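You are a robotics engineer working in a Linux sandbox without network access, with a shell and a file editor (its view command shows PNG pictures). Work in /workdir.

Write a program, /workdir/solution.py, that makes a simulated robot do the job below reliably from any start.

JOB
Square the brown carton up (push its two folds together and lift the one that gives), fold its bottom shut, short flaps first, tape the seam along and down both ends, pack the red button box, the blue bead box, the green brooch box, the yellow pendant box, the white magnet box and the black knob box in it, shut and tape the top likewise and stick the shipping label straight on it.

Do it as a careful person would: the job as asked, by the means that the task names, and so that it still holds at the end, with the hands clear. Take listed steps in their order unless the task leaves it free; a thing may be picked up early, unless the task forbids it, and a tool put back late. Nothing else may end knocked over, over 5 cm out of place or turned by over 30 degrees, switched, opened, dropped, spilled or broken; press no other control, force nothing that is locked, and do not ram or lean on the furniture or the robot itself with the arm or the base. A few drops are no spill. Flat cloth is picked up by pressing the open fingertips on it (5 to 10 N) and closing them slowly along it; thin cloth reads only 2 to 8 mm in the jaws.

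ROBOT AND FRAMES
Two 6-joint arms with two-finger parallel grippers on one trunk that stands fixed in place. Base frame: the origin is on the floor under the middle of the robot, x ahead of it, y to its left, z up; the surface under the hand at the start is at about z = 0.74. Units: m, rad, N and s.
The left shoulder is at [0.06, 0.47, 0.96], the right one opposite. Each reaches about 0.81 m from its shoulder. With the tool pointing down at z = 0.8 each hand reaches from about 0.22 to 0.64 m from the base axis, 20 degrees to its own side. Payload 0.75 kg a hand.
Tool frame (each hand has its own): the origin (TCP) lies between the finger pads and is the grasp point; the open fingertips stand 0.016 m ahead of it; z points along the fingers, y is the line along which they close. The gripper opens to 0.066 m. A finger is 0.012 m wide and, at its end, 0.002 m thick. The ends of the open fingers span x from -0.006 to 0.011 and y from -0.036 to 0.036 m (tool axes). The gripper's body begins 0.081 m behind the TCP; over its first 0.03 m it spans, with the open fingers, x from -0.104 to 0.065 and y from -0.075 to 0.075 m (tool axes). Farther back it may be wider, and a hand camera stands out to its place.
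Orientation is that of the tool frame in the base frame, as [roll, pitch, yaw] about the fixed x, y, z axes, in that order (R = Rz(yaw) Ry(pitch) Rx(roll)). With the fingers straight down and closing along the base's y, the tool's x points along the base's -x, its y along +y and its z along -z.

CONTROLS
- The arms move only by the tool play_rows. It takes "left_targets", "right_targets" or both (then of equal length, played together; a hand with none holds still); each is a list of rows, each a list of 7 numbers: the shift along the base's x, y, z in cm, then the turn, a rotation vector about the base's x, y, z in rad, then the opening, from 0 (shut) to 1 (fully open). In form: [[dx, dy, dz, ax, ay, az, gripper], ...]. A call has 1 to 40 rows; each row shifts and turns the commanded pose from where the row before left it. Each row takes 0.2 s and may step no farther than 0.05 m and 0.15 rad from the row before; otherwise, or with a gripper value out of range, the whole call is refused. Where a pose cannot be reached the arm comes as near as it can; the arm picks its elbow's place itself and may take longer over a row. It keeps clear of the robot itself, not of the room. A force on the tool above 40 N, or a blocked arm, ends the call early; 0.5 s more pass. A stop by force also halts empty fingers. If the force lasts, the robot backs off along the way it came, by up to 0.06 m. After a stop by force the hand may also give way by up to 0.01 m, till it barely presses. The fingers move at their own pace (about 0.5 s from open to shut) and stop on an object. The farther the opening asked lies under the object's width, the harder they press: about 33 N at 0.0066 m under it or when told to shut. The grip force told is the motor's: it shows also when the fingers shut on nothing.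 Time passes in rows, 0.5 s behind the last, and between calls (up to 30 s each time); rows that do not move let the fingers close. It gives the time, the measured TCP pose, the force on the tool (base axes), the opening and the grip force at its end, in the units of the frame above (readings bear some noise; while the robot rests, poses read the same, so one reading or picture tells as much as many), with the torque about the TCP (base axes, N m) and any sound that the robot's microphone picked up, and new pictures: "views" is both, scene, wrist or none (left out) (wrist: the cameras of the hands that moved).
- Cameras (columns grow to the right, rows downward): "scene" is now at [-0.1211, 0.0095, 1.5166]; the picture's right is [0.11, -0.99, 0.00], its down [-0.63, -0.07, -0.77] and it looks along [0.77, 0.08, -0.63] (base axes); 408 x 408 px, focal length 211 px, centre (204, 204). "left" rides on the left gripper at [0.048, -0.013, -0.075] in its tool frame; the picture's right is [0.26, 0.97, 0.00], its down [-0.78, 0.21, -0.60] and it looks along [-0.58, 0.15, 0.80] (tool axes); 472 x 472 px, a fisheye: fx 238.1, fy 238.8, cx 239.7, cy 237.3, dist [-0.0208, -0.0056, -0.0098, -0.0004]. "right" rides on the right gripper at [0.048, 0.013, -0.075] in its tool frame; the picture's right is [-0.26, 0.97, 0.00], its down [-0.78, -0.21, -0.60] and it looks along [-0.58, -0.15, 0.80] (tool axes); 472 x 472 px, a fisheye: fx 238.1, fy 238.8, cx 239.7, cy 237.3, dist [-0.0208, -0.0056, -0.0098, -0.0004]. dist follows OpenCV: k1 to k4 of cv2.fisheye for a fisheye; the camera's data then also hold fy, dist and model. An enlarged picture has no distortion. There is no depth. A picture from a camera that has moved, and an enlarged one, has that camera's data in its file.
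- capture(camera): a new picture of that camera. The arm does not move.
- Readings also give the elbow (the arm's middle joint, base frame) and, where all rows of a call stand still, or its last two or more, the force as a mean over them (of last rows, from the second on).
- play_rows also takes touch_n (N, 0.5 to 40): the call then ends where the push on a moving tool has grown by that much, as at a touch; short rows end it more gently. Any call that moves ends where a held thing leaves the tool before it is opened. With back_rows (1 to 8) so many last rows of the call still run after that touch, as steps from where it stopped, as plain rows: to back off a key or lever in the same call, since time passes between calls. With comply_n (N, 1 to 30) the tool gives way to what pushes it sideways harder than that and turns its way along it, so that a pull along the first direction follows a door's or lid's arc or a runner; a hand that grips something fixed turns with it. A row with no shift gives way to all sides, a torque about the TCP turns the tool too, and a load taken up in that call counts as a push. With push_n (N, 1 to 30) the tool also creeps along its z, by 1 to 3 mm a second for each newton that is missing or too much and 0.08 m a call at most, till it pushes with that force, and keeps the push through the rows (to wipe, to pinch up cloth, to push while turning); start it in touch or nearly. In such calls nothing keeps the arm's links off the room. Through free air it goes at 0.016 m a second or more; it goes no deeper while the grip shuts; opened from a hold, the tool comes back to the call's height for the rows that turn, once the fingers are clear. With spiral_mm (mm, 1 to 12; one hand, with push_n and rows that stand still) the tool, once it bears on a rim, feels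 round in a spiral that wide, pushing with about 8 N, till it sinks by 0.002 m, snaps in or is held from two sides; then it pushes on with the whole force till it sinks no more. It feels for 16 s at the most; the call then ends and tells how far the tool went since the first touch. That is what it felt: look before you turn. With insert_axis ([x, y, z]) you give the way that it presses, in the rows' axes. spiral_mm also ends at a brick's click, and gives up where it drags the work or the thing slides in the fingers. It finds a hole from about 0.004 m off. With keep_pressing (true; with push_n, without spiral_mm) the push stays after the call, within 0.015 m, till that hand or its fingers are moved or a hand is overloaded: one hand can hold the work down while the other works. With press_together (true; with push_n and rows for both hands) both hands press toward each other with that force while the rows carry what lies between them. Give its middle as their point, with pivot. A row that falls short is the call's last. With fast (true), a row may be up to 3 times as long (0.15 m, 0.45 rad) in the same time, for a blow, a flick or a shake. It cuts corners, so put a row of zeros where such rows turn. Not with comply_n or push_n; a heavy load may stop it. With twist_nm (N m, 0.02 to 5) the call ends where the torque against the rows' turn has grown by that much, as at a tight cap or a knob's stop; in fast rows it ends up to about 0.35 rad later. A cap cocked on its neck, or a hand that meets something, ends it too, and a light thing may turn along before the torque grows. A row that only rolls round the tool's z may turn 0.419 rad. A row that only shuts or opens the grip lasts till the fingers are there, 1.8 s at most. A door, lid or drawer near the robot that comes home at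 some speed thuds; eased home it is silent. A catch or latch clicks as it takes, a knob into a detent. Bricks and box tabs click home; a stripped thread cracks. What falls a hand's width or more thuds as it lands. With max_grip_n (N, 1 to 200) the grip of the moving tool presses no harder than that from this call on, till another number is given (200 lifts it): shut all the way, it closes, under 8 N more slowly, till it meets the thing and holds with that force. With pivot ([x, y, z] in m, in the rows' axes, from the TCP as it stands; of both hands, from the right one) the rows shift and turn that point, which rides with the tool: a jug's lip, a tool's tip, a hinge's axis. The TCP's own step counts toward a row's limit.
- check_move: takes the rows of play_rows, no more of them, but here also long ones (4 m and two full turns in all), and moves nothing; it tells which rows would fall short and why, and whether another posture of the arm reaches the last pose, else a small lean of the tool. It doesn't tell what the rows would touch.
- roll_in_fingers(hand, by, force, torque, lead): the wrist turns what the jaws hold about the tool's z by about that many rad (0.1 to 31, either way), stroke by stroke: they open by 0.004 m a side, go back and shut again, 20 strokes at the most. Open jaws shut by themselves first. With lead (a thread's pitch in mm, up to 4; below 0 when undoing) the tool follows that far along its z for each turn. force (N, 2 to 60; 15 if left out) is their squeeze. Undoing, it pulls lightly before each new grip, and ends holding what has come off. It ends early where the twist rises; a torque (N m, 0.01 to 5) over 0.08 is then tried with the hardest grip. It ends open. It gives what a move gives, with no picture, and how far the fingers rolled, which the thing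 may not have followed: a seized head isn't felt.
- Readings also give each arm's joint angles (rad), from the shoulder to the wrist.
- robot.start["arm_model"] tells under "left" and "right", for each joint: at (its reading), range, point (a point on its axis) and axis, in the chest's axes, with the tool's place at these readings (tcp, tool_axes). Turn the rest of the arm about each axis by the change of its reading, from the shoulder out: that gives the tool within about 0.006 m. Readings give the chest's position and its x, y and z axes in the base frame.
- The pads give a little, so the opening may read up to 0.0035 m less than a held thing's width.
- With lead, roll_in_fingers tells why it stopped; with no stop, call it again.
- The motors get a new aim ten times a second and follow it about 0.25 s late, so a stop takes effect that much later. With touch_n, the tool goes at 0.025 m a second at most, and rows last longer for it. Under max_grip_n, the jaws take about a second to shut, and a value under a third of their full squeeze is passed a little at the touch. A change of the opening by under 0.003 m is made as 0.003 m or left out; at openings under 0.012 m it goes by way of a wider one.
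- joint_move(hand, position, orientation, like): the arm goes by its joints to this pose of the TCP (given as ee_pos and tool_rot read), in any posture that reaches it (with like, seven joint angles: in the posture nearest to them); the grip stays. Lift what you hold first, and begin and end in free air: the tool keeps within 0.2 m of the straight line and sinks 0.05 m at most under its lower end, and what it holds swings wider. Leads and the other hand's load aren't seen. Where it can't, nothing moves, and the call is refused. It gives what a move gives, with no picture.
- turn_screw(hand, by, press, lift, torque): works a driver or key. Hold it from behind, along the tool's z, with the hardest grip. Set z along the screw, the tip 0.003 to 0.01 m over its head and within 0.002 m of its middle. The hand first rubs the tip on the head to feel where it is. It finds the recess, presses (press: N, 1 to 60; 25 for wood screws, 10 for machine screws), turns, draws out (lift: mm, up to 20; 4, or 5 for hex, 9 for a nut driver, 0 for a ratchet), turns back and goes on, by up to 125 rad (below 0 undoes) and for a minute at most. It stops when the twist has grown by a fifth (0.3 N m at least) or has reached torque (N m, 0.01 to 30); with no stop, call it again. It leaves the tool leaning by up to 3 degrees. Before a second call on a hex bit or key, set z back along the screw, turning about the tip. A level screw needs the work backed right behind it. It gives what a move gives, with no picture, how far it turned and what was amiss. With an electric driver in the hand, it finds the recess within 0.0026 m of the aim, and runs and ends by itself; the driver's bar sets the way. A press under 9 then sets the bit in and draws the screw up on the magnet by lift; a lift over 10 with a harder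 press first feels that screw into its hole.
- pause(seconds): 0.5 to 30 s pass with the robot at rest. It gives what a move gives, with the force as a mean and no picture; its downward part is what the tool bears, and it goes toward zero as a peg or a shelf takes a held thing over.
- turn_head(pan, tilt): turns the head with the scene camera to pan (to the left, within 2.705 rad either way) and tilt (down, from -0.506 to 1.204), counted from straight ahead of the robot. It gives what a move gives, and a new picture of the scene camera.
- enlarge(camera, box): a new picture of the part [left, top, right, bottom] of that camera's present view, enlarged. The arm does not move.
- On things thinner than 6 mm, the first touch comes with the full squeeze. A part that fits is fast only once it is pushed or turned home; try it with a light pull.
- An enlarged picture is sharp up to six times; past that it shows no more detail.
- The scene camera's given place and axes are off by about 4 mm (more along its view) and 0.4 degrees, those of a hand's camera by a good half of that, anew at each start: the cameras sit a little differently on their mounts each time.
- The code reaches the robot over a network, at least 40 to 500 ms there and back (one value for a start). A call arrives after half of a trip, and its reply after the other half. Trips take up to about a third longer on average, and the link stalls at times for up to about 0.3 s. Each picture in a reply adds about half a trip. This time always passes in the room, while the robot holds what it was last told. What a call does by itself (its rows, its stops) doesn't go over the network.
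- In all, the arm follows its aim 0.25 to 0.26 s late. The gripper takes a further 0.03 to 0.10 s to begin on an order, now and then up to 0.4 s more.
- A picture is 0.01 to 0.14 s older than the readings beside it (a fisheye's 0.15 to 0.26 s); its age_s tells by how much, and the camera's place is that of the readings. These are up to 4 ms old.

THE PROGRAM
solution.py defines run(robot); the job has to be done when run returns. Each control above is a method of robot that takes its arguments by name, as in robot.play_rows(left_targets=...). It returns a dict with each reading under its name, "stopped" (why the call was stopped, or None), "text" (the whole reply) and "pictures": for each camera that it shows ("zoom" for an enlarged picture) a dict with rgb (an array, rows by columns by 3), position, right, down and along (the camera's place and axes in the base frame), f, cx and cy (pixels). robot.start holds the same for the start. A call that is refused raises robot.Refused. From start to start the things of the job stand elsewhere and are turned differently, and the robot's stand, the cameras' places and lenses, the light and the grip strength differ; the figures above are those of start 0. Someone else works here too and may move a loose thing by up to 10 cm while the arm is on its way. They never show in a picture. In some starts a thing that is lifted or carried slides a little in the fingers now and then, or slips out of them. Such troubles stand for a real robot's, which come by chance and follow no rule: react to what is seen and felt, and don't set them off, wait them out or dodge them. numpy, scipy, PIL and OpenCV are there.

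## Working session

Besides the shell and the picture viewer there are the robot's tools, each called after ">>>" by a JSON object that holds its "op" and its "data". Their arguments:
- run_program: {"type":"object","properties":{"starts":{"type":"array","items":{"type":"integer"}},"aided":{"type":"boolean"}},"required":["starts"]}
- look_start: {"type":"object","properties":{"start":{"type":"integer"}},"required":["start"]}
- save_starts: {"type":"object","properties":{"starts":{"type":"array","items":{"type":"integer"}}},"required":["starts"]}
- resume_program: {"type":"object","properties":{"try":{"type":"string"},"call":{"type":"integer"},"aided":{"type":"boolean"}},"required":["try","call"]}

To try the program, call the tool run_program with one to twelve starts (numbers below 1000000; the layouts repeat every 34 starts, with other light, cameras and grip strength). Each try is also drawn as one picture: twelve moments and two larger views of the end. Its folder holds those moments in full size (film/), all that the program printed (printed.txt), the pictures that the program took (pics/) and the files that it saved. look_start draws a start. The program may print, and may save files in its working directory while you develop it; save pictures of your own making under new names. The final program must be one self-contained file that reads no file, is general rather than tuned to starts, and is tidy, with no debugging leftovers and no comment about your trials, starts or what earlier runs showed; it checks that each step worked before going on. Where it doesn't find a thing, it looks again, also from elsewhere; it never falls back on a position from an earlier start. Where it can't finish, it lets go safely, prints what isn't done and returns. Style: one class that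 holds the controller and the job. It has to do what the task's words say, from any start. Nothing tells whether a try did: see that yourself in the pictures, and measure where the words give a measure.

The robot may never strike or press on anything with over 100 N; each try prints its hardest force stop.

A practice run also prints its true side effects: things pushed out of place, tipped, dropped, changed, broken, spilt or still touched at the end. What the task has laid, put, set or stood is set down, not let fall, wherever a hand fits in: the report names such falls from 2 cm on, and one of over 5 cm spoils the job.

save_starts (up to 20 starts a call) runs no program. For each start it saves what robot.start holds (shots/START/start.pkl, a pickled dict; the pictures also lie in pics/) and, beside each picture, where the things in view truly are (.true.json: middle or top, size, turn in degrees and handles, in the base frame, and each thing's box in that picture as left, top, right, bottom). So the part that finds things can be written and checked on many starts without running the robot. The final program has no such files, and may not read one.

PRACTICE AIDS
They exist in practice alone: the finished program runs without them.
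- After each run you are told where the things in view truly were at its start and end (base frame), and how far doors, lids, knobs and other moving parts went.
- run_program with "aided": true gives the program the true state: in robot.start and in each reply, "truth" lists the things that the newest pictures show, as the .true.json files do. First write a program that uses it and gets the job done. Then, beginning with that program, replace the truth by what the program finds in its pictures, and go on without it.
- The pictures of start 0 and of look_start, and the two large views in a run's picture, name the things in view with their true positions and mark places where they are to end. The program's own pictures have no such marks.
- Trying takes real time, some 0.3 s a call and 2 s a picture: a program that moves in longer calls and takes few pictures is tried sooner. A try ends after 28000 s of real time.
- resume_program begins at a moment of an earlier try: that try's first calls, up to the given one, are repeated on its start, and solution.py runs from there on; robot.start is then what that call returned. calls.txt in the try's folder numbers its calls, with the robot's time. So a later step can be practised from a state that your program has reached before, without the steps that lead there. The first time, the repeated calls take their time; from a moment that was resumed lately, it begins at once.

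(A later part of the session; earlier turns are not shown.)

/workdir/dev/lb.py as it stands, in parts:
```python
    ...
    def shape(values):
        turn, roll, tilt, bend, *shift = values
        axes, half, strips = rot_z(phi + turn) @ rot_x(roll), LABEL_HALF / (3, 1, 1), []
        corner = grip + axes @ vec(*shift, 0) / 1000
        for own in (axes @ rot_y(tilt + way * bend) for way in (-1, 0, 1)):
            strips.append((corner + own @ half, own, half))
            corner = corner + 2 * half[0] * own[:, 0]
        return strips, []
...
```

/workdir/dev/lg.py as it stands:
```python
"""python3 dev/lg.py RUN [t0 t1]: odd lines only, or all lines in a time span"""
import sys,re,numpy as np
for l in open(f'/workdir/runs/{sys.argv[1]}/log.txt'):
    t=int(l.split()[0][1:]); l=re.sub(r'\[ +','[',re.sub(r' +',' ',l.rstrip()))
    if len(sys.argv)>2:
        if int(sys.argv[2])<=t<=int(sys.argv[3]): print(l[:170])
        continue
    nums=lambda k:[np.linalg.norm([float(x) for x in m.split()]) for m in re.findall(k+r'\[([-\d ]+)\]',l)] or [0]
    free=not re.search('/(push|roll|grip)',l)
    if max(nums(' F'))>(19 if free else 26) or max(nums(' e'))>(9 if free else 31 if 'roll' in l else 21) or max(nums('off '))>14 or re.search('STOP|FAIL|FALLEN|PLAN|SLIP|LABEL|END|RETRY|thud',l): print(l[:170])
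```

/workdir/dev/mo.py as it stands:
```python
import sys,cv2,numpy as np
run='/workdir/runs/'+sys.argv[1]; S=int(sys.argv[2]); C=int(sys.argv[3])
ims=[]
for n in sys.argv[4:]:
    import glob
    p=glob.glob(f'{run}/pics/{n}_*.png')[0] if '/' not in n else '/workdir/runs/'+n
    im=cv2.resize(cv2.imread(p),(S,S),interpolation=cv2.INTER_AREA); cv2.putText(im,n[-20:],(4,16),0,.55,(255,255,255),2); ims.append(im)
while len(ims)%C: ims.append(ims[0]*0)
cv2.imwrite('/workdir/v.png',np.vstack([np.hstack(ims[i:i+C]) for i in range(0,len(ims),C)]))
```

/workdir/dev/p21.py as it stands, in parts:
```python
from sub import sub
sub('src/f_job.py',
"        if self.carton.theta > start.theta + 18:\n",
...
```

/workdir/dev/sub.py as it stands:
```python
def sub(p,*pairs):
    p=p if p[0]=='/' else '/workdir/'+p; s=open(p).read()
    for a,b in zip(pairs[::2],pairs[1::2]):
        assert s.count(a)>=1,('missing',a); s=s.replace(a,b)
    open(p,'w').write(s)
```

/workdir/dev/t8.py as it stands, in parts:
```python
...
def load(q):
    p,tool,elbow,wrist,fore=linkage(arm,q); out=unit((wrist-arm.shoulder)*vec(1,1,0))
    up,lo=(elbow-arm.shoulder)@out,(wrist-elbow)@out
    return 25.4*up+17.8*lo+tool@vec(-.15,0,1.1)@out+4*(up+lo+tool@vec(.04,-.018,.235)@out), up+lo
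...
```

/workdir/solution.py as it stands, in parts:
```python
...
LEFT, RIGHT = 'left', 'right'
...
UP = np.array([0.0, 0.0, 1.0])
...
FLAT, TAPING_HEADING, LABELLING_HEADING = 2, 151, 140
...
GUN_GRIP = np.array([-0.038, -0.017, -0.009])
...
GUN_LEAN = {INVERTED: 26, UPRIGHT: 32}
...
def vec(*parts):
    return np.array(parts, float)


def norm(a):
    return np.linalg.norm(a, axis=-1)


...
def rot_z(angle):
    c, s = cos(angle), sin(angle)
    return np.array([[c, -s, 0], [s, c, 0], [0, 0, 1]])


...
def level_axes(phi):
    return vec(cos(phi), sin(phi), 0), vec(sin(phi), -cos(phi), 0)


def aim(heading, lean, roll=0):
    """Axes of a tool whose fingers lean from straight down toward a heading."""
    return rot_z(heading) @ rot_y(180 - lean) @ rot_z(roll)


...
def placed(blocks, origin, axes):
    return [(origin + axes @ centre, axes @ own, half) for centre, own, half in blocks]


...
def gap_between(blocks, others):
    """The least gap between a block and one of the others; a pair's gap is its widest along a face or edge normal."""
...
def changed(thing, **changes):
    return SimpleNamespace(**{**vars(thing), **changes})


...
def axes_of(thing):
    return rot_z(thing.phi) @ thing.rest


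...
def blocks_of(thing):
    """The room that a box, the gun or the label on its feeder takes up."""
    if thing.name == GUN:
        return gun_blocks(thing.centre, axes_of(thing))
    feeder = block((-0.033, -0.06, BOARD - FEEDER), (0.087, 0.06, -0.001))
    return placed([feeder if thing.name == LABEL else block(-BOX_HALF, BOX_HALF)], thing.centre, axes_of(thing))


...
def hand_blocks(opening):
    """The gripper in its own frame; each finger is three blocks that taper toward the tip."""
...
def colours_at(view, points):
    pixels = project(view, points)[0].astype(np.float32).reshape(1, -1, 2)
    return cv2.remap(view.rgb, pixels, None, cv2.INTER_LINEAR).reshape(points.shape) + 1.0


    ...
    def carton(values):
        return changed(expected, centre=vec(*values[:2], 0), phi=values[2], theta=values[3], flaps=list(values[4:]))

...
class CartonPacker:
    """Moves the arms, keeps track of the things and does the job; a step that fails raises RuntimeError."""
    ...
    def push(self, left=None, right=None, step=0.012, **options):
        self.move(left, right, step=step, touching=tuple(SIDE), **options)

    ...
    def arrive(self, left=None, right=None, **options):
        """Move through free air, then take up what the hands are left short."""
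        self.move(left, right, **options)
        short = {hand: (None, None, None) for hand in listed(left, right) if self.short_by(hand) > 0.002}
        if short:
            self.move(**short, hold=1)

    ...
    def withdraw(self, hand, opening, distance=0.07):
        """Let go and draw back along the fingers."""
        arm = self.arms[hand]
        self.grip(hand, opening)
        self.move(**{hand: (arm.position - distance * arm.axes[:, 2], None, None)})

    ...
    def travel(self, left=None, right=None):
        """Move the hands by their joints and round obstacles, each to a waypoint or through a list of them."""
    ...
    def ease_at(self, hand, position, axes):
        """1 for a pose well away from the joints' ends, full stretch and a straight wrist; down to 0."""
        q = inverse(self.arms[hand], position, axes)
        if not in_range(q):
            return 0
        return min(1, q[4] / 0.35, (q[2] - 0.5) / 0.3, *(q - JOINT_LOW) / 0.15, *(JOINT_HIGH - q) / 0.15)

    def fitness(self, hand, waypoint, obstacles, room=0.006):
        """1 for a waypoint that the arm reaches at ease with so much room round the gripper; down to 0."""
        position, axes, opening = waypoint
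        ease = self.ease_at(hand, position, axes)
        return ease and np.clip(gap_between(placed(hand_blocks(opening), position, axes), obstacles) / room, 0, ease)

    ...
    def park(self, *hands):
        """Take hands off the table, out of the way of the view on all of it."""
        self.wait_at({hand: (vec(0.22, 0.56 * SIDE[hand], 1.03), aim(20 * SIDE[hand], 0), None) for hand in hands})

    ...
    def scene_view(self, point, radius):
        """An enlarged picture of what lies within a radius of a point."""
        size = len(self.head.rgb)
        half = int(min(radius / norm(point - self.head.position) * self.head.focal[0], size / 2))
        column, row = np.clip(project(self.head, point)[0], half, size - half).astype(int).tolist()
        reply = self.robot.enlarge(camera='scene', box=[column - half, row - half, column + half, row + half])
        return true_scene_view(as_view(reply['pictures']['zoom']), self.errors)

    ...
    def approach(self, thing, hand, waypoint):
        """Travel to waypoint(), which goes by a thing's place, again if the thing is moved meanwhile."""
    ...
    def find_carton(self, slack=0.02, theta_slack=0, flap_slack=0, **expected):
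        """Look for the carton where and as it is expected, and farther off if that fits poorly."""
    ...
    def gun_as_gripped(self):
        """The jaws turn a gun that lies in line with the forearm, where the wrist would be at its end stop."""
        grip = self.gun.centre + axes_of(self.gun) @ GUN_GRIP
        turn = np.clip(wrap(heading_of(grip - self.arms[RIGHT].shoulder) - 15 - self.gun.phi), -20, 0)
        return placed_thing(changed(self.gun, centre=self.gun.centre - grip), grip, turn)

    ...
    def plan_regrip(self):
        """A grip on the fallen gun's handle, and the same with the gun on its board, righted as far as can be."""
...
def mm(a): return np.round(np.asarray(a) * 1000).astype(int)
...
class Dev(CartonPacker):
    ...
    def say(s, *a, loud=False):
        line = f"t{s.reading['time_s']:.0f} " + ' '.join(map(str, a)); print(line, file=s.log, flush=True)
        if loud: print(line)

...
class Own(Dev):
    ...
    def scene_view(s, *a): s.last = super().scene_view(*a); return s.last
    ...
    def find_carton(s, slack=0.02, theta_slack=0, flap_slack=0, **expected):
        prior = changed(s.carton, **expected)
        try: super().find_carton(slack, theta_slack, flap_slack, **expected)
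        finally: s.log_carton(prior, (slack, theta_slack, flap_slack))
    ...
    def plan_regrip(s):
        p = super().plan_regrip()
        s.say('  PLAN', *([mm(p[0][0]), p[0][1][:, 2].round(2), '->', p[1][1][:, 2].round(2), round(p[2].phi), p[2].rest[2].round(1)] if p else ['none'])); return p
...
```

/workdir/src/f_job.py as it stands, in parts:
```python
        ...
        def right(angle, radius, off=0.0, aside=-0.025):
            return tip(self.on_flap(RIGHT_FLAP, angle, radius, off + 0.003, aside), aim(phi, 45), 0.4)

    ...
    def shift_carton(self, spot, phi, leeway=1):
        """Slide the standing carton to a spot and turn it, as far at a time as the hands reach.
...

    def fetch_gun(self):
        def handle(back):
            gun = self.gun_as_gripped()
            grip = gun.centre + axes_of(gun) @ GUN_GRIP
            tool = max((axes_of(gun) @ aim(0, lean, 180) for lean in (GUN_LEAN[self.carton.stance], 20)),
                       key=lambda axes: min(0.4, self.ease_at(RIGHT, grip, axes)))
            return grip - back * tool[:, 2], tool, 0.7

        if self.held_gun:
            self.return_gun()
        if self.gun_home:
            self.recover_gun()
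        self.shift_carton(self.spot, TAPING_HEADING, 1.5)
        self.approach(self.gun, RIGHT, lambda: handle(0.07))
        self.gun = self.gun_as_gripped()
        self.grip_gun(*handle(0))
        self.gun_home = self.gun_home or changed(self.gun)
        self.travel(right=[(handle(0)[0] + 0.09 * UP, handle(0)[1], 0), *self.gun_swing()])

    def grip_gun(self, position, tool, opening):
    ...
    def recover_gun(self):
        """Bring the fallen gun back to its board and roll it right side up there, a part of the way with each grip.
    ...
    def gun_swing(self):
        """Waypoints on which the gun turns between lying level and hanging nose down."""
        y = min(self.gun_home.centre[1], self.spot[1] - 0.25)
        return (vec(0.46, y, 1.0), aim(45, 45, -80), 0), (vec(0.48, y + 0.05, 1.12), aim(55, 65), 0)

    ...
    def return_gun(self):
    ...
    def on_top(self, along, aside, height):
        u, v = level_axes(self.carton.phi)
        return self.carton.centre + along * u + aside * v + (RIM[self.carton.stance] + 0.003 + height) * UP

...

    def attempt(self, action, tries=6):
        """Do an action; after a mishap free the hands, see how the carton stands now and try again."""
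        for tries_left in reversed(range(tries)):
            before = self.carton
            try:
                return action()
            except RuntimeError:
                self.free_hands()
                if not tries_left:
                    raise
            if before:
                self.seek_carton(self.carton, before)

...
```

```bash
cd /workdir && echo 243; python3 dev/lg.py 106_start243 365 452 | grep -v "hold_top\|let_go\|LOOK" | sed 's/ q5 [0-9.-]*//; s/r\[[-0-9 ]*\] e/e/; s/The microphone heard//' | cut -c1-140; echo 239;  python3 dev/lg.py 106_start239 915 992 | grep -v "hold_top\|let_go\|LOOK" | sed 's/ q5 [0-9.-]*//; s/r\[[-0-9 ]*\] e/e/; s/The microphone heard//' | cut -c1-140
```

```text
243
t377 lay_tape:1668/move e[0 0 -3] F[1 0 0] w21.8 roller[-136 -2 -62]
t379 lay_tape:1669/move e[1 1 2] F[1 0 -9] w21.8 roller[-128 1 -47]
t380 press_on_wall:1632/roll e[7 -9 -1] F[13 3 -4] w23.1 roller[-106 -4 -49]
t382 press_on_wall:1632/roll e[8 -8 2] F[-5 -6 -4] w24.1 roller[-95 -1 -42]
t383 press_on_wall:1632/roll e[9 -9 2] F[-1 -5 -4] w24.8 roller[-88 -1 -39]
t384 lay_tape:1672/roll e[9 -9 -3] F[5 -1 -9] w25.4 roller[-83 -3 -28] heard: rip
t387 lay_tape:1674/roll e[1 0 2] F[1 1 -8] w21.8 roller[-91 2 24] heard: rip
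t388 lay_tape:1675/move e[0 -1 2] F[-8 -4 -6] w21.8 roller[-98 1 20]
t393 lay_tape:1677/roll e[0 -1 13] F[7 5 2] w24.8 roller[-6 0 -3] heard: rip, rip, rip, rip
t407 lay_tape:1682/roll e[-4 -1 14] F[4 7 2] w24.8 roller[76 -2 -2] heard: rip, rip
t411 lay_tape:1683/move e[-1 0 0] F[1 -8 -4] w21.8 roller[104 0 20] heard: rip
t415 HELD 24.1 [49 -17 22] beta 39.2
t430 lay_tape:1689/arrive e[1 0 -2] F[1 1 -2] w21.8 roller[127 0 -26]
t432 lay_tape:1689/arrive e[0 0 1] F[2 -13 -5] w21.8 roller[129 0 -24]
t434 press_on_wall:1632/roll e[-9 1 -1] F[-5 15 -5] w24.1 roller[99 -1 -9] heard: snap, rip
t435 press_on_wall:1632/roll e[-10 2 -3] F[-2 -8 -4] w25.1 roller[94 0 -3]
t436 press_on_wall:1632/roll e[-10 2 -3] F[-1 -9 -4] w25.7 roller[90 0 3]
t437 lay_tape:1691/roll e[-12 3 0] F[-4 4 -1] w26.4 roller[88 1 6]
t438 lay_tape:1693/roll e[-12 3 0] F[-5 3 0] w26.7 roller[88 1 -8]
t446 lay_tape:1694/move e[1 0 -2] F[-5 -4 -11] w21.8 roller[49 -151 98] heard: snap
t452 lay_tape:1698/travel e[-1 0 -2] F[-1 0 -1] w21.8 roller[-178 -159 13]
t452 RETRY the tape does not cover the seam and both ends ['lay_tape:1701']
239
t922 lay_tape:1668/move e[-4 -1 -3] F[1 0 -2] w21.8 roller[-133 -4 -63]
t924 lay_tape:1669/move e[3 0 5] F[0 1 -9] w21.8 roller[-130 2 -44]
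t925 press_on_wall:1632/roll e[6 -7 0] F[12 3 -6] w23.3 roller[-103 -2 -47]
t926 press_on_wall:1632/roll e[8 -5 -1] F[-3 -5 -4] w24.4 roller[-94 0 -44] heard: rip
t928 press_on_wall:1632/roll e[9 -7 -1] F[-2 -5 -3] w25.4 roller[-85 0 -40]
t929 lay_tape:1672/roll e[9 -8 0] F[5 -1 -10] w26.0 roller[-80 -1 -25]
t932 lay_tape:1674/roll e[-1 2 1] F[3 1 -6] w21.8 roller[-88 2 23]
t932 lay_tape:1675/move e[-1 1 1] F[-7 -4 -4] w21.8 roller[-95 1 19]
t938 lay_tape:1677/roll e[1 0 16] F[7 4 2] w24.6 roller[-5 2 0] heard: snap, rip, rip, rip, rip
t952 lay_tape:1682/roll e[2 -1 20] F[4 5 5] w24.6 roller[70 4 4] heard: rip, rip
t957 lay_tape:1683/move e[-1 3 -3] F[1 -9 -3] w22.1 roller[106 3 16] heard: rip
t960 HELD 21.6 [44 -17 23] beta 39.7
t973 lay_tape:1689/arrive e[0 -1 -1] F[0 2 -1] w22.1 roller[126 -1 -24]
t975 press_on_wall:1632/roll e[-7 1 -3] F[-4 10 -5] w25.4 roller[96 -1 -11] heard: rip
t976 press_on_wall:1632/roll e[-7 2 1] F[-1 -8 -2] w26.0 roller[92 1 1]
t977 press_on_wall:1632/roll e[-8 2 2] F[-2 -7 -2] w27.1 roller[87 2 12]
t978 lay_tape:1691/roll e[-9 3 4] F[-2 -7 -2] w27.5 roller[84 2 14]
t980 lay_tape:1693/roll e[-10 5 8] F[-4 -4 -1] w27.5 roller[85 5 5]
t987 lay_tape:1694/move e[1 -2 3] F[-4 -3 -8] w22.5 roller[49 -151 103] heard: snap
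t992 lay_tape:1698/travel e[-2 2 -4] F[1 0 -2] w22.1 roller[-174 -151 89]
t992 RETRY the tape does not cover the seam and both ends ['lay_tape:1701']
```

```bash
cd /workdir && python3 dev/lg.py 106_start243 1000 1285 | grep  "FALLEN\|PLAN\|grip_gun\|recover\|HELD\|RETRY\|lay_tape:168" | sed 's/ q5 [0-9.-]*//' | cut -c1-150; awk '$2>1003 && $2<1200 && ($4=="enlarge"||$4=="capture")' runs/106_start243/calls.txt | tr '\n' ';'; ls runs/106_start243/pics/*.png | sed 's/.*\///' | sort -n | awk -F_ '$1>495 && $1<600' | tr '\n' ' '
```

```text
t1001 grip_gun:1522/grip r[407 -350 772] e[1 -1 0] F[1 3 0] w21.8
t1004 RETRY stopped in row 10 (right hand): the held thing left the tool; the commanded pose is now th ['lay_tape:1659', 'fetch_gun:1517']
t1041 FALLEN tape gun [421 -376 782] phi11 up[-0. 0. 1.] q184 true [424 -374 781] 0 cpu32
t1078 grip_gun:1520/arrive r[360 -399 816] e[-1 0 0] F[-5 -1 3] w45.5
t1080 grip_gun:1521/arrive r[375 -403 778] e[-12 -2 4] F[2 0 -6] w45.5
t1080 STOP grip_gun:1521/arrive stopped in row 5 (right hand): the force on the tool passed its limit at 48 N (the reading [0.3 0.24 2.59 -2.26 0.23 -
t1080 RETRY stopped in row 5 (right hand): the force on the tool passed its limit at 48 N (the reading ['lay_tape:1659', 'fetch_gun:1515']
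t1116 grip_gun:1520/arrive r[363 -400 818] e[0 0 1] F[-5 -1 2] w45.5
t1118 grip_gun:1521/arrive r[378 -401 778] e[-11 0 4] F[4 1 -6] w45.5
t1118 STOP grip_gun:1521/arrive stopped in row 5 (right hand): the force on the tool passed its limit at 49 N (the reading [0.31 0.24 2.57 -2.24 0.23 
t1118 RETRY stopped in row 5 (right hand): the force on the tool passed its limit at 49 N (the reading ['lay_tape:1659', 'fetch_gun:1515']
t1152 grip_gun:1520/arrive r[365 -398 816] e[1 1 0] F[-5 -1 2] w45.5
t1154 grip_gun:1521/arrive r[378 -401 775] e[-12 -1 2] F[2 1 -4] w45.5
t1154 STOP grip_gun:1521/arrive stopped in row 5 (right hand): the force on the tool passed its limit at 44 N (the reading [0.31 0.26 2.57 -2.26 0.23 
t1154 RETRY stopped in row 5 (right hand): the force on the tool passed its limit at 44 N (the reading ['lay_tape:1659', 'fetch_gun:1515']
t1188 grip_gun:1520/arrive r[366 -398 818] e[1 1 1] F[-5 -2 2] w45.5
t1190 grip_gun:1520/arrive r[366 -401 817] e[1 -1 0] F[-1 1 0] w45.5
t1192 grip_gun:1521/arrive r[384 -401 770] e[-7 -1 -3] F[-17 0 7] w45.5
t1193 grip_gun:1521/arrive r[397 -401 775] e[6 0 2] F[-3 -2 2] w45.5
t1195 grip_gun:1522/grip r[392 -395 775] e[1 6 2] F[9 6 -1] w23.4
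t1206 HELD 23.4 [15 -17 44] beta 60.3
t1226 HELD 23.8 [33 -17 27] beta 20.9
t1234 HELD 23.5 [33 -17 27] beta 20.9
t1281 lay_tape:1682/roll r[354 -10 1014] e[-5 2 12] F[1 4 -3] w24.1 roller[84 -3 -3] heard: rip, rip
t1281 RETRY the right hand cannot reach [0.28 0.04 1.04] ['lay_tape:1683', 'move:894']
458 1004.5 s enlarge;469 1021.7 s enlarge;471 1027.8 s enlarge;474 1032.9 s capture;477 1041.6 s capture;480 1076.2 s capture;483 1080.6 s enlarge;494 1100.8 s enlarge;497 1110.3 s capture;500 1113.9 s capture;503 1118.1 s enlarge;514 1136.6 s enlarge;517 1146.2 s capture;520 1149.8 s capture;523 1154.2 s enlarge;534 1173.2 s enlarge;537 1182.9 s capture;540 1186.4 s capture;499_zoom.png 502_right.png 507_zoom.png 518_zoom.png 521_zoom.png 524_right.png 527_right.png 530_right.png 533_zoom.png 545_zoom.png 548_right.png 551_right.png 554_zoom.png 565_zoom.png 569_right.png 572_right.png 575_zoom.png 586_zoom.png 589_right.png 592_right.png 
```

```bash
cd /workdir && cat > dev/tps.py <<'E'
import sys,glob,re
for pat in sys.argv[1:]:
  for f in sorted(glob.glob(f'/workdir/runs/{pat}*/log.txt')):
    L=[re.sub(r'\[ +','[',re.sub(r' +',' ',l.rstrip())) for l in open(f)]
    held=[];cur=None;out=[]
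    for l in L:
        m=re.search(r'HELD \S+ \[(\S+) (\S+) (\S+)\] beta (\S+)',l)
        if m: held.append(f'{m[1]},{m[3]},b{float(m[4]):.0f}')
        if 'press_on_wall' in l and cur is None: cur=[l.split()[0],held[-1],'|']; held=[]
        if cur is not None:
            if m: cur+=['|',held[-1]]
            if ('roll ' in l or 'lay_tape' in l) and 'roller' in l and 'travel' not in l:
                cur.append(('P' if 'press' in l else '')+('S' if 'snap' in l else 'r' if 'rip' in l else '.'))
            if 'TAPE' in l or 'RETRY' in l:
                s=' '.join(cur[:2])+' '+''.join(c if len(c)<3 else c+' ' for c in cur[2:])
                print(f.split('/')[3].replace('_start',':'),s,'ok' if 'True' in l else 'FAIL'); cur=None
E
python3 dev/tps.py 104 106
```

```text
104:214 t357 40,11,b29 |PrP.P..r.rrr|45,15,b31 .PrP.P..rS ok
104:214 t927 36,17,b32 |PrP.P.Sr.rr.|38,18,b37 .PrP.P...S ok
104:217 t349 39,12,b27 |P.P.P.rr.rrr|40,15,b31 ..Pr..S ok
104:217 t819 37,12,b30 |Prrr.rrr|36,14,b35 ..PrrrS ok
104:221 t361 40,9,b25 |PrP.P.rr.rr.|41,9,b27 ..PrP.P..rS ok
104:221 t835 37,12,b31 |Prrr.rr.|36,15,b38 ..Pr.rS ok
104:222 t369 40,12,b27 |Prrr.rr.|41,13,b29 ..Pr.rS ok
104:222 t903 36,13,b34 |Prrr.rr.|36,14,b35 .PrrrS ok
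104:223 t316 37,10,b27 |Prrr.rr.|39,11,b28 ..PrrrS ok
104:223 t813 36,15,b31 |PrP.rr.rr.|39,16,b36 .Pr.rS ok
104:225 t609 38,9,b26 |P.PrP.rr.rr.|41,10,b28 ..Prr.S ok
104:225 t1067 39,13,b31 |Prrr.rr.|38,15,b35 ..Pr.SS ok
104:227 t334 37,9,b26 |PrP.P..r.rr.|39,9,b27 .Pr.rS ok
104:227 t801 39,16,b35 |PrPSP.Sr.rr.|39,17,b37 ..PrP.P..rS ok
104:229 t386 38,9,b26 |PrP.P.rr.rr.|38,8,b27 ..Pr.rS ok
104:229 t948 36,12,b31 |PrP.P.rr.rr.|42,21,b38 .Prr.S ok
104:230 t432 39,16,b27 |PrP.P.rr.rr.|40,17,b31 ..Pr.rS ok
104:230 t894 35,17,b37 |Prrr.rr.|37,17,b38 ..Pr..S ok
104:231 t559 39,11,b24 |P.P.P..r.rr.|43,12,b26 ..PrP.P.r.S FAIL
104:231 t722 42,17,b27 |P.P.P.rr.rr.|53,27,b33 ..PrP.Pr..S ok
104:231 t1231 37,14,b32 |PrPSP.Sr.rr.|39,17,b33 ..PrP.P..rS ok
104:232 t364 38,11,b29 |PrP.P.rr.rr.|41,15,b32 .Pr.rS ok
104:232 t902 37,16,b35 |PrPSP.Sr.rrr|40,21,b39 .Pr.SS ok
104:233 t382 37,12,b30 |PrP.P.rr.rr.|40,12,b29 ..PrrrS ok
104:233 t905 35,14,b35 |PrP.P.rr.rr.|37,15,b36 .Pr..S ok
106:141 t342 40,10,b25 |Prrr.rr.|41,10,b26 ..Pr.rS ok
106:141 t792 36,11,b32 |PrP.P.rr.rr.|37,13,b36 ..Pr..S ok
106:171 t304 39,12,b27 |PrP.P.rr.rrr|42,15,b28 ..PrP.P..rS ok
106:171 t749 38,18,b35 |PrP.PSSr.rr.|40,21,b40 ..Pr.rS ok
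106:175 t359 39,10,b26 |PrP.rr.rr.|40,9,b24 ..Pr.rS ok
106:175 t829 35,13,b32 |PrP.rr.rr.|38,13,b33 .Pr.SS ok
106:239 t442 46,16,b28 |P.P.P.rr.rr.|52,24,b31 ..PrP.P..rS ok
106:239 t925 39,20,b34 |P.PrP....Srr|44,23,b40 .PrP.P...S FAIL
106:239 t1085 36,17,b37 |PrPSP.Sr.rr.|37,25,b48 .PrP..rS ok
106:240 t333 39,11,b27 |Prrr.rr.|39,11,b30 ..Pr.rS ok
106:240 t770 35,14,b32 |PrP.rr.rr.|36,13,b36 ..Pr.rS ok
106:243 t380 39,11,b30 |P.P.P.rr.rrr|49,22,b39 ..PSP.P...S FAIL
106:243 t555 40,11,b30 |P.P.P.rr.rr.|43,19,b37 .PrP.P..rS ok
106:243 t1254 33,27,b21 |P.PrP.r..rr FAIL
106:243 t1374 38,14,b32 |PrPSP.rr.rr...Pr.SS ok
```

```bash
cd /workdir && ls runs/106_start171/film/; python3 -c "
import cv2,glob,numpy as np
P=sorted(glob.glob('runs/106_start171/film/*'))
for p in P[-3:]: print(p,cv2.imread(p).shape)
im=cv2.imread('runs/106_start171/film.png'); print(im.shape); h=im.shape[0]; cv2.imwrite('v.png',im[int(h*.58):])"
```

```text
00_0s.png
01_18s.png
02_52s.png
03_95s.png
04_160s.png
05_203s.png
06_289s.png
07_361s.png
08_504s.png
09_625s.png
10_822s.png
11_910s.png
runs/106_start171/film/09_625s.png (400, 640, 3)
runs/106_start171/film/10_822s.png (400, 640, 3)
runs/106_start171/film/11_910s.png (400, 640, 3)
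(1000, 1280, 3)
```

View /workdir/v.png

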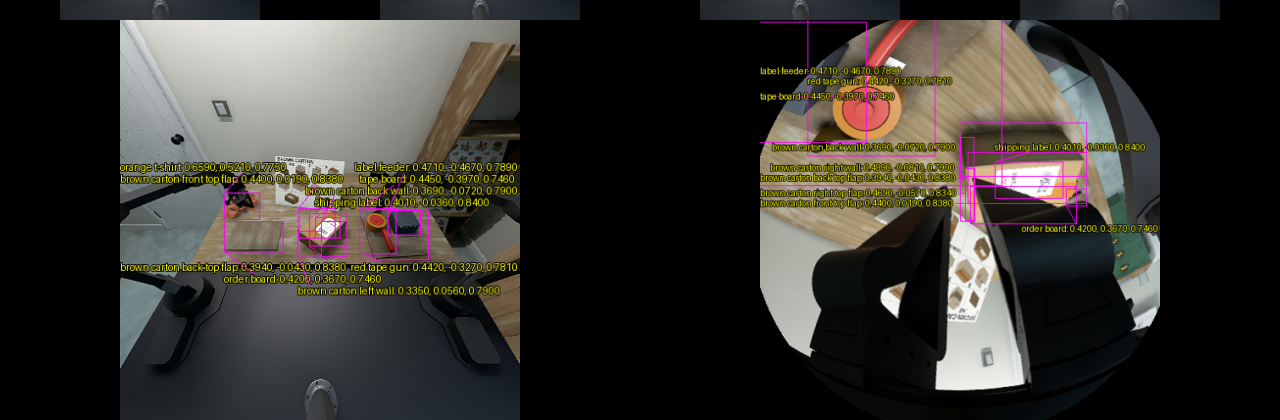

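```bash
cd /workdir && python3 dev/mo.py 106_start243 330 4 518 530 551 592; sed -n 133,141p src/d_ctl.py; sed -n 192,228p src/d_ctl.py; sed -n 1,74p src/e_look.py; grep -h "LOOK tape gun\|LOOK shipping" runs/106_start243/log.txt
```

```text
    def things(self, but=None):
        """The loose things that are known to lie about; the packed boxes go with the carton."""
        packed = [placed_thing(box, self.carton.centre, self.carton.phi) for box in self.packed]
        return [thing for thing in (*packed, *self.boxes, self.label, None if self.held_gun else self.gun)
                if thing and thing is not but and thing is not self.held_box and thing.lost_at is None]

    def obstacles(self, but=None):
        return sum(map(blocks_of, self.things(but)), self.room + (carton_blocks(self.carton) if self.carton else []))

    def ease_at(self, hand, position, axes):
        """1 for a pose well away from the joints' ends, full stretch and a straight wrist; down to 0."""
        q = inverse(self.arms[hand], position, axes)
        if not in_range(q):
            return 0
        return min(1, q[4] / 0.35, (q[2] - 0.5) / 0.3, *(q - JOINT_LOW) / 0.15, *(JOINT_HIGH - q) / 0.15)

    def fitness(self, hand, waypoint, obstacles, room=0.006):
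        """1 for a waypoint that the arm reaches at ease with so much room round the gripper; down to 0."""
        position, axes, opening = waypoint
        ease = self.ease_at(hand, position, axes)
        return ease and np.clip(gap_between(placed(hand_blocks(opening), position, axes), obstacles) / room, 0, ease)

    def step_aside(self, *hands):
        """Take hands to the sides of the carton, out of the way of the view on it."""
        self.wait_at({hand: (vec(0.38, 0.02 + 0.27 * SIDE[hand], 1.02), aim(-60 * SIDE[hand], 20), None)
                      for hand in hands})

    def park(self, *hands):
        """Take hands off the table, out of the way of the view on all of it."""
        self.wait_at({hand: (vec(0.22, 0.56 * SIDE[hand], 1.03), aim(20 * SIDE[hand], 0), None) for hand in hands})

    def wait_at(self, places):
        if self.held_gun and RIGHT in places:
            places[RIGHT] = self.gun_swing()[1]
        self.travel(**places)

    # ------------------------------------------------------------ looking

    def scene_view(self, point, radius):
        """An enlarged picture of what lies within a radius of a point."""
        size = len(self.head.rgb)
        half = int(min(radius / norm(point - self.head.position) * self.head.focal[0], size / 2))
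        column, row = np.clip(project(self.head, point)[0], half, size - half).astype(int).tolist()
        reply = self.robot.enlarge(camera='scene', box=[column - half, row - half, column + half, row + half])
        return true_scene_view(as_view(reply['pictures']['zoom']), self.errors)


    def scene_look(self, point, radius):
        arms = [part for hand, arm in self.arms.items()
                for part in arm_blocks(arm, self.joints(hand), self.width(hand) / FULL_OPENING, arm.load)]
        return with_edges(self.scene_view(point, radius), arms)

    def hand_look(self, hand):
        return with_edges(self.hand_view(hand), placed(hand_blocks(self.width(hand) / FULL_OPENING), *self.pose(hand)))

    def looks_for(self, thing, hand, slack, close):
        """One view after another in which to seek a thing, each with how far to search."""
        if close:
            yield (self.scene_look(thing.centre, 0.15) if thing.name == LABEL
                   else behind(self.hand_look(hand), [carton_shape(self.carton)])), 0.02
            self.park(hand)
        yield self.scene_look(thing.centre, 1.3 * slack + 0.05), slack
        self.park(LEFT, RIGHT)
        yield self.scene_look(thing.centre, 0.36), 0.3
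        aside = SIDE[hand] * np.clip(SIDE[hand] * thing.centre[1], 0.15, 0.55)
        self.travel(**{hand: (vec(0.4, aside, 1.0), aim(0, 10), None)})
        yield self.hand_look(hand), 0.2

    def find(self, thing, hand, slack=0.13, close=False):
        """Bring the place of a box, the gun or the label up to date; the hand may be close to it already."""
        for view, reach in self.looks_for(thing, hand, slack, close):
            found = fit_loose(view, thing, reach)
            if found:
                vars(thing).update(vars(found))
                return thing
        raise RuntimeError(f'the {thing.name} cannot be found')

    def find_fallen(self, thing, hand):
        """Seek a thing that has got away: under where that was felt, by the carton and where it lay before.

        It may have knocked the boxes on the board about, so those are looked up first."""
        places = [place * vec(1, 1, 0) + BOARD * UP for place in (thing.lost_at, self.carton.centre, thing.centre)]
        middle, slack = (places[0] + places[2]) / 2, norm(places[0] - places[2]) / 2 + 0.2
        self.park(LEFT, RIGHT)
        for box in (box for box in self.boxes if box.lost_at is None):
            vars(box).update(vars(fit_loose(self.scene_look(box.centre, 0.2), box, 0.11) or box))
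        obstacles, known = self.obstacles(), [carton_shape(self.carton), *map(loose_shape, self.things())]
        looks = [(behind(self.scene_look(middle, slack + 0.05), known), middle, slack)]
        for place, enough in zip(places, (30, 20, 8)):
            heading = heading_of(place - self.arms[hand].shoulder)
            for roll in (110, -110):
                tools = [aim(heading + aside, lean, roll) for lean, aside in product((15, 30, 45), (0, 30, -30))]
                lookouts = [(place - back * tool[:, 2], tool, 1) for tool, back in product(tools, (0.21, 0.28))]
                self.travel(**{hand: max(lookouts, key=lambda waypoint: self.fitness(hand, waypoint, obstacles, 0.02))})
                looks.append((behind(self.hand_look(hand), known), place, 0.15))
            found = fit_fallen(looks, thing, obstacles)
            if found.quality > enough:
                return vars(thing).update(vars(found), lost_at=None)
        raise RuntimeError(f'the {thing.name} has slipped out and cannot be found')

    def approach(self, thing, hand, waypoint):
        """Travel to waypoint(), which goes by a thing's place, again if the thing is moved meanwhile."""
        for _ in range(4):
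            before = changed(thing)
            self.travel(**{hand: waypoint()})
            if same_place(self.find(thing, hand, close=True), before):
                if norm(self.arms[hand].position - waypoint()[0]) > 0.02:
                    self.travel(**{hand: waypoint()})
                return
        raise RuntimeError(f'the {thing.name} does not stay put')

    def find_carton(self, slack=0.02, theta_slack=0, flap_slack=0, **expected):
        """Look for the carton where and as it is expected, and farther off if that fits poorly."""
        self.carton = changed(self.carton, **expected)
        view = self.scene_look(self.carton.centre + 0.82 * UP, 0.25)
        fits = [fit_carton(view, self.carton, slack, theta_slack, flap_slack)]
        if fits[0].quality < 0.2:
            fits.append(fit_carton(view, self.carton, 0.13, theta_slack, flap_slack))
        if not self.accept_carton(fits):
            raise RuntimeError('the carton is not as expected')
t73   LOOK tape gun [ 428 -328  781] 0 q0.25 err [-2 -2  0]
t73   LOOK shipping label [ 428 -475  827] 0 q0.34 err [ 0 -2  0]
t319   LOOK tape gun [ 429 -327  781] 1 q0.31 off [1 1 0] err [-1 -1  0]
t495   LOOK tape gun [ 437 -330  781] -1 q0.30 off [ 8 -3  0] err [-1 -1  0]
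t995   LOOK tape gun [ 445 -333  781] -1 q0.30 off [ 8 -3  0] err [-1 -1  0]
t1076   LOOK tape gun [ 421 -377  782] 10 q0.30 off [ 1 -1  0] err [-3 -3  1]
t1110   LOOK tape gun [ 423 -376  782] 11 q0.30 off [-3 10  0] err [-2 -2  1]
t1114   LOOK tape gun [ 423 -377  782] 10 q0.31 off [0 0 0] err [-2 -3  1]
t1146   LOOK tape gun [ 425 -377  782] 10 q0.30 off [-3  9  0] err [-2 -2  1]
t1150   LOOK tape gun [ 425 -377  782] 11 q0.31 off [0 0 0] err [-2 -2  1]
t1183   LOOK tape gun [ 426 -377  782] 11 q0.30 off [-4  9  0] err [-2 -2  1]
t1186   LOOK tape gun [ 425 -377  782] 10 q0.30 off [-1  0  0] err [-3 -2  1]
t1316   LOOK tape gun [ 449 -333  781] -1 q0.32 off [4 0 0] err [-1 -2  0]
t1483   LOOK shipping label [ 467 -509  827] -22 q0.41 off [ 39 -33   0] err [-1 -3  0]
t1488   LOOK shipping label [ 467 -509  827] -22 q0.50 off [0 0 0] err [-1 -3  0]
```

View /workdir/v.png

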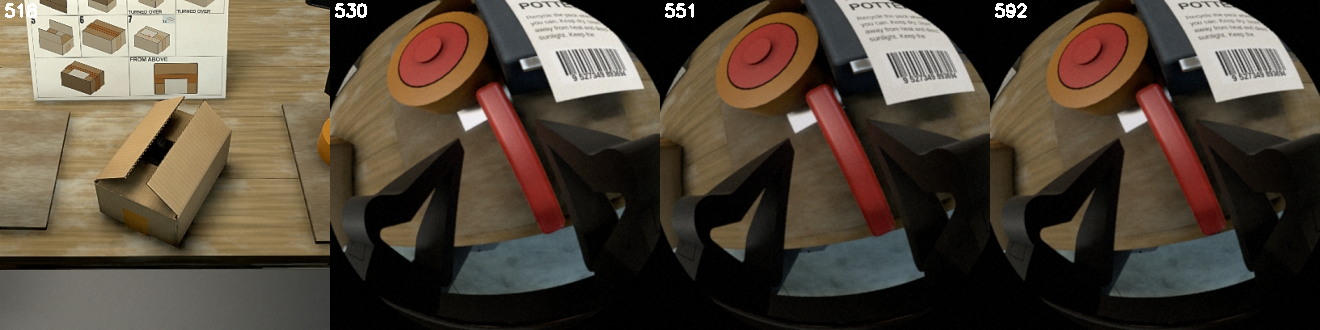

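```bash
cd /workdir && echo "moved by someone:"; grep -H "LOOK tape gun\|LOOK shipping label" runs/{08,09,10}*/log.txt | python3 -c "
import sys,re
for l in sys.stdin:
    m=re.search(r'off \[ *(-?\d+) +(-?\d+)',l)
    if m and abs(int(m[1]))+abs(int(m[2]))>25: print(re.sub(' +',' ',l.strip())[5:110].replace('/log.txt',''))
" | tail -20; echo "natural slip-outs:"; grep -H "left the tool" runs/{09,10}*/log.txt | sed 's/runs\///; s/\/log.txt//; s/stopped in//; s/the held thing.*//' | tail -22; ls -d runs/{09,10}*/log.txt | wc -l
cat > dev/x6.py <<'E'
import sys,pickle; sys.path.insert(0,'/workdir')
from solution import *
s=CartonPacker.__new__(CartonPacker); import glob
st=pickle.load(open('/workdir/runs/106_start243/state19.pkl','rb')); vars(s).update(st)
print(s.carton.stance,s.gun.centre,s.label.centre)
s.gun_home=changed(s.gun,centre=vec(.428,-.328,.781))
for dx,dy,phi in ((0,0,0),(.02,0,0),(.02,-.01,0),(0,-.02,0),(0,-.03,5),(-.005,-.048,11),(.02,-.045,11),(.04,-.045,5),(.04,-.03,20),(-.04,-.04,0),(-.03,-.06,20)):
    s.gun=changed(s.gun_home,centre=s.gun_home.centre+vec(dx,dy,0),phi=phi)
    g=s.gun_as_gripped(); grip=g.centre+axes_of(g)@GUN_GRIP; tool=axes_of(g)@aim(0,32,180)
    p=s.plan_regrip()
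    print(dx,dy,phi,'gap',mm(gap_between(placed(hand_blocks(.7),grip,tool),blocks_of(s.label))),'gun gap',mm(gap_between(blocks_of(s.gun),blocks_of(s.label))),p and (mm(p[0][0]),p[0][1][:,2].round(2),p[2].phi))
E
python3 dev/x6.py
```

```text
moved by someone:
104_start230:t989 LOOK shipping label [ 443 -506 827] -11 q0.42 off [ 5 -27 0] err [ 0 -5 0]
106_start243:t1483 LOOK shipping label [ 467 -509 827] -22 q0.41 off [ 39 -33 0] err [-1 -3 0]
natural slip-outs:
090_start106:t855 STOP pick_box:1723/move  row 5 (left hand): 
090_start106:t855 RETRY  row 5 (left hand): 
093_start178:t766 STOP fetch_gun:1463/travel  row 8 (right hand): 
093_start178:t766 RETRY  row 8 (right hand): 
095_start181:t606 STOP stow_box:1843/move  row 3 (left hand): 
095_start181:t606 RETRY  row 3 (left hand): 
095_start182:t537 STOP stow_box:1833/approach_carton  row 1 (left hand): 
095_start182:t537 RETRY  row 1 (left hand): 
095_start182:t768 STOP fetch_gun:1489/travel  row 6 (right hand): 
095_start182:t768 RETRY  row 6 (right hand): 
100_start54:t1040 STOP fetch_gun:1508/travel  row 8 (right hand): 
100_start54:t1040 RETRY  row 8 (right hand): 
104_start214:t798 STOP fetch_gun:1516/travel  row 7 (right hand): 
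104_start214:t798 RETRY  row 7 (right hand): 
104_start222:t622 STOP pick_box:1793/move  row 5 (left hand): 
104_start222:t622 RETRY  row 5 (left hand): 
104_start230:t285 STOP fetch_gun:1516/travel  row 12 (right hand): 
104_start230:t285 RETRY  row 12 (right hand): 
106_start239:t294 STOP fetch_gun:1517/travel  row 5 (right hand): 
106_start239:t294 RETRY  row 5 (right hand): 
106_start243:t1004 STOP fetch_gun:1517/travel  row 10 (right hand): 
106_start243:t1004 RETRY  row 10 (right hand): 
82
upright [ 0.437 -0.33   0.781] [ 0.428 -0.475  0.827]
0 0 0 gap 23 gun gap 24 (array([ 368, -345,  781]), array([ 0.57,  0.  , -0.82]), np.float64(-1.1522670813681604))
0.02 0 0 gap 21 gun gap 24 (array([ 388, -345,  781]), array([ 0.57,  0.  , -0.82]), np.float64(-1.1522670813681604))
0.02 -0.01 0 gap 13 gun gap 24 (array([ 388, -355,  781]), array([ 0.57,  0.  , -0.82]), np.float64(-1.1522670813681604))
0 -0.02 0 gap 3 gun gap 4 (array([ 368, -365,  781]), array([ 0.57,  0.  , -0.82]), np.float64(-1.1522670813681604))
0 -0.03 5 gap -4 gun gap 9 (array([ 370, -380,  781]), array([ 0.57,  0.05, -0.82]), np.float64(-1.1522670813681604))
-0.005 -0.048 11 gap -8 gun gap 3 None
0.02 -0.045 11 gap -25 gun gap 3 None
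0.04 -0.045 5 gap -25 gun gap 3 None
0.04 -0.03 20 gap -19 gun gap 1 None
-0.04 -0.04 0 gap 29 gun gap 0 (array([ 328, -385,  781]), array([ 0.57,  0.  , -0.82]), np.float64(-1.1522670813681604))
-0.03 -0.06 20 gap 11 gun gap 0 (array([ 347, -424,  781]), array([ 0.24,  0.09, -0.97]), np.float64(-1.1522670813681604))
```

```bash
cd /workdir/dev && cat sub.py && cat > p22.py <<'E'
from sub import sub
sub('f_job.py', '''    def fetch_gun(self):
        def handle(back):
            gun = self.gun_as_gripped()
            grip = gun.centre + axes_of(gun) @ GUN_GRIP
            tool = max((axes_of(gun) @ aim(0, lean, 180) for lean in (GUN_LEAN[self.carton.stance], 20)),
                       key=lambda axes: min(0.4, self.ease_at(RIGHT, grip, axes)))
            return grip - back * tool[:, 2], tool, 0.7

        if self.held_gun:
            self.return_gun()
        if self.gun_home:
            self.recover_gun()
        self.shift_carton(self.spot, TAPING_HEADING, 1.5)
        self.approach(self.gun, RIGHT, lambda: handle(0.07))
        self.gun = self.gun_as_gripped()
        self.grip_gun(*handle(0))
        self.gun_home = self.gun_home or changed(self.gun)
        self.travel(right=[(handle(0)[0] + 0.09 * UP, handle(0)[1], 0), *self.gun_swing()])
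''', '''    def gun_handle(self, back=0.0):
        gun = self.gun_as_gripped()
        grip = gun.centre + axes_of(gun) @ GUN_GRIP
        tool = max((axes_of(gun) @ aim(0, lean, 180) for lean in (GUN_LEAN[self.carton.stance], 20)),
                   key=lambda axes: min(0.4, self.ease_at(RIGHT, grip, axes)))
        return grip - back * tool[:, 2], tool, 0.7

    def room_at_handle(self, shift=0.0):
        grip, tool, opening = self.gun_handle()
        return gap_between(placed(hand_blocks(opening), grip + shift, tool), blocks_of(self.label))

    def slide_gun_clear(self):
        """Take the gun farther back on its handle and slide it away from the label's feeder."""
        axes, obstacles = axes_of(self.gun), self.obstacles(but=self.gun)
        grips = [(self.gun.centre + axes @ (GUN_GRIP - vec(back, 0, 0)), axes @ aim(0, lean, 180), 0.6)
                 for back, lean in product((0.02, 0.04, 0.06, 0.08, 0.1), (20, 5, -10))]
        grip, tool, opening = max(grips, key=lambda waypoint: min(0.7, self.fitness(RIGHT, waypoint, obstacles, 0.01)))
        shifts = [aside * axes_of(self.label)[:, 1] for aside in (0.02, 0.03, 0.04, 0.045)]
        shift = max(shifts, key=lambda shift: min(0.016, self.room_at_handle(shift)))
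        self.travel(right=(grip - 0.06 * tool[:, 2], tool, opening))
        self.arrive(right=(grip, tool, opening), step=0.012)
        self.grip(RIGHT, 0)
        self.push(right=(grip + shift + 0.003 * UP, None, None), step=0.006)
        self.withdraw(RIGHT, 0.8)
        self.gun.centre = self.gun.centre + shift

    def fetch_gun(self):
        if self.held_gun:
            self.return_gun()
        if self.gun_home:
            self.recover_gun()
        self.shift_carton(self.spot, TAPING_HEADING, 1.5)
        expected = self.gun_as_gripped()
        for _ in range(3):
            self.approach(self.gun, RIGHT, lambda: self.gun_handle(0.07))
            if self.room_at_handle() > 0.004:
                break
            self.slide_gun_clear()
        else:
            raise RuntimeError('there is no room for the hand at the tape gun')
        self.gun = self.gun_as_gripped()
        grip, tool, opening = self.gun_handle()
        self.grip_gun(grip, tool, opening)
        moved = norm(self.gun.centre - expected.centre) > 0.02
        self.gun_home = self.gun_home or changed(self.gun if moved else expected)
        self.travel(right=[(grip + 0.09 * UP, tool, 0), *self.gun_swing()])
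''')
sub('f_job.py', "def attempt(self, action, tries=6):", "def attempt(self, action, tries=7):")
E
python3 p22.py; cd .. && cat > dev/t13.py <<'E'


class Test(Own):
    """practice only: the gun is laid against the feeder after the first taping; both ends are photographed at the end"""
    def steps(s):
        st = super().steps()
        return st[:3] + [('x', [s.lay_tape, s.misplace])] + st[4:] + [('look', [s.inspect])]
    def misplace(s):
        home = changed(s.gun_home); k = int(abs(s.gun_home.centre[0]) * 1e5) % 4
        dx, dy, phi = ((-.005, -.046, 11), (.02, -.043, 11), (.03, -.028, 18), (0, -.03, 5))[k]
        s.gun_home = changed(home, centre=home.centre + rot_z(s.label.phi) @ vec(dx, dy, 0), phi=s.label.phi + phi)
        s.say('MISPLACE', k, mm(home.centre), loud=True)
        try: s.return_gun()
        finally: s.gun_home = home; s.misplace = s.return_gun
    def slide_gun_clear(s):
        s.say('SLIDE room', mm(s.room_at_handle()), loud=True); super().slide_gun_clear()
    def end_picture(s, sign):
        s.park(LEFT, RIGHT); s.find_carton()
        a, h = np.meshgrid(np.arange(-60, 60, .5) / 1000, np.arange(7, -108, -.5) / 1000)
        u, v = level_axes(s.carton.phi); c = s.on_top(sign * .109, 0, 0)
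        im = colours_at(s.scene_view(c - .05 * UP, .13), c + a[..., None] * v + h[..., None] * UP)
        cv2.imwrite(f'end{sign}.png', np.clip(im[..., ::-1] * 150 / np.median(im[..., 0]), 0, 255).astype(np.uint8))
    def inspect(s):
        s.end_picture(1); s.shift_carton(vec(0.415, *s.spot[1:]), 40, 2); s.end_picture(-1)
CLASS = 'Test'
E
./mk.sh "LIMIT=7200; TRIES=7" dev/t13.py
cat > dev/x6.py <<'E'
import sys,pickle; sys.path.insert(0,'/workdir')
from solution import *
import glob
for f in sorted(glob.glob('/workdir/runs/10[346]*/state19.pkl')):
  s=CartonPacker.__new__(CartonPacker)
  st=pickle.load(open(f,'rb')); vars(s).update(st); home=changed(s.gun); o=[f.split('/')[3],mm(home.centre[:2]),round(home.phi),round(s.label.phi),'room',mm(s.room_at_handle())]
  for dx,dy,phi in ((0,-.03,5),(-.005,-.048,11),(.04,-.045,5),(.04,-.03,20)):
    s.gun=changed(home,centre=home.centre+rot_z(s.label.phi)@vec(dx,dy,0),phi=phi+s.label.phi); rec={}
    s.travel=s.grip=s.withdraw=lambda *a,**k:None
    s.arrive=lambda right,**k:rec.update(g=right); s.push=lambda right,**k:rec.update(p=right[0])
    c=s.gun.centre; ob=s.obstacles(but=s.gun); s.slide_gun_clear()
    o.append(f"|{mm(norm(rec['g'][0]-c))} f{s.fitness(RIGHT,rec['g'],ob,.01):.1f} e{s.ease_at(RIGHT,rec['p'],rec['g'][1]):.1f} r{mm(s.room_at_handle())}")
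  print(*o)
E
python3 dev/x6.py | tail -18
```

```text
def sub(p,*pairs):
    p=p if p[0]=='/' else '/workdir/'+p; s=open(p).read()
    for a,b in zip(pairs[::2],pairs[1::2]):
        assert s.count(a)>=1,('missing',a); s=s.replace(a,b)
    open(p,'w').write(s)Traceback (most recent call last):
  File "/workdir/dev/p22.py", line 2, in <module>
    sub('f_job.py', '''    def fetch_gun(self):
    ~~~^^^^^^^^^^^^^^^^^^^^^^^^^^^^^^^^^^^^^^^^
            def handle(back):
            ^^^^^^^^^^^^^^^^^
    ...<61 lines>...
            self.travel(right=[(grip + 0.09 * UP, tool, 0), *self.gun_swing()])
            ^^^^^^^^^^^^^^^^^^^^^^^^^^^^^^^^^^^^^^^^^^^^^^^^^^^^^^^^^^^^^^^^^^^
    ''')
    ^^^^
  File "/workdir/dev/sub.py", line 2, in sub
    p=p if p[0]=='/' else '/workdir/'+p; s=open(p).read()
                                           ~~~~^^^
FileNotFoundError: [Errno 2] No such file or directory: '/workdir/f_job.py'
Traceback (most recent call last):
  File "/workdir/dev/x6.py", line 6, in <module>
    st=pickle.load(open(f,'rb')); vars(s).update(st); home=changed(s.gun); o=[f.split('/')[3],mm(home.centre[:2]),round(home.phi),round(s.label.phi),'room',mm(s.room_at_handle())]
                                                                                                                                                               ^^^^^^^^^^^^^^^^
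AttributeError: 'CartonPacker' object has no attribute 'room_at_handle'
```

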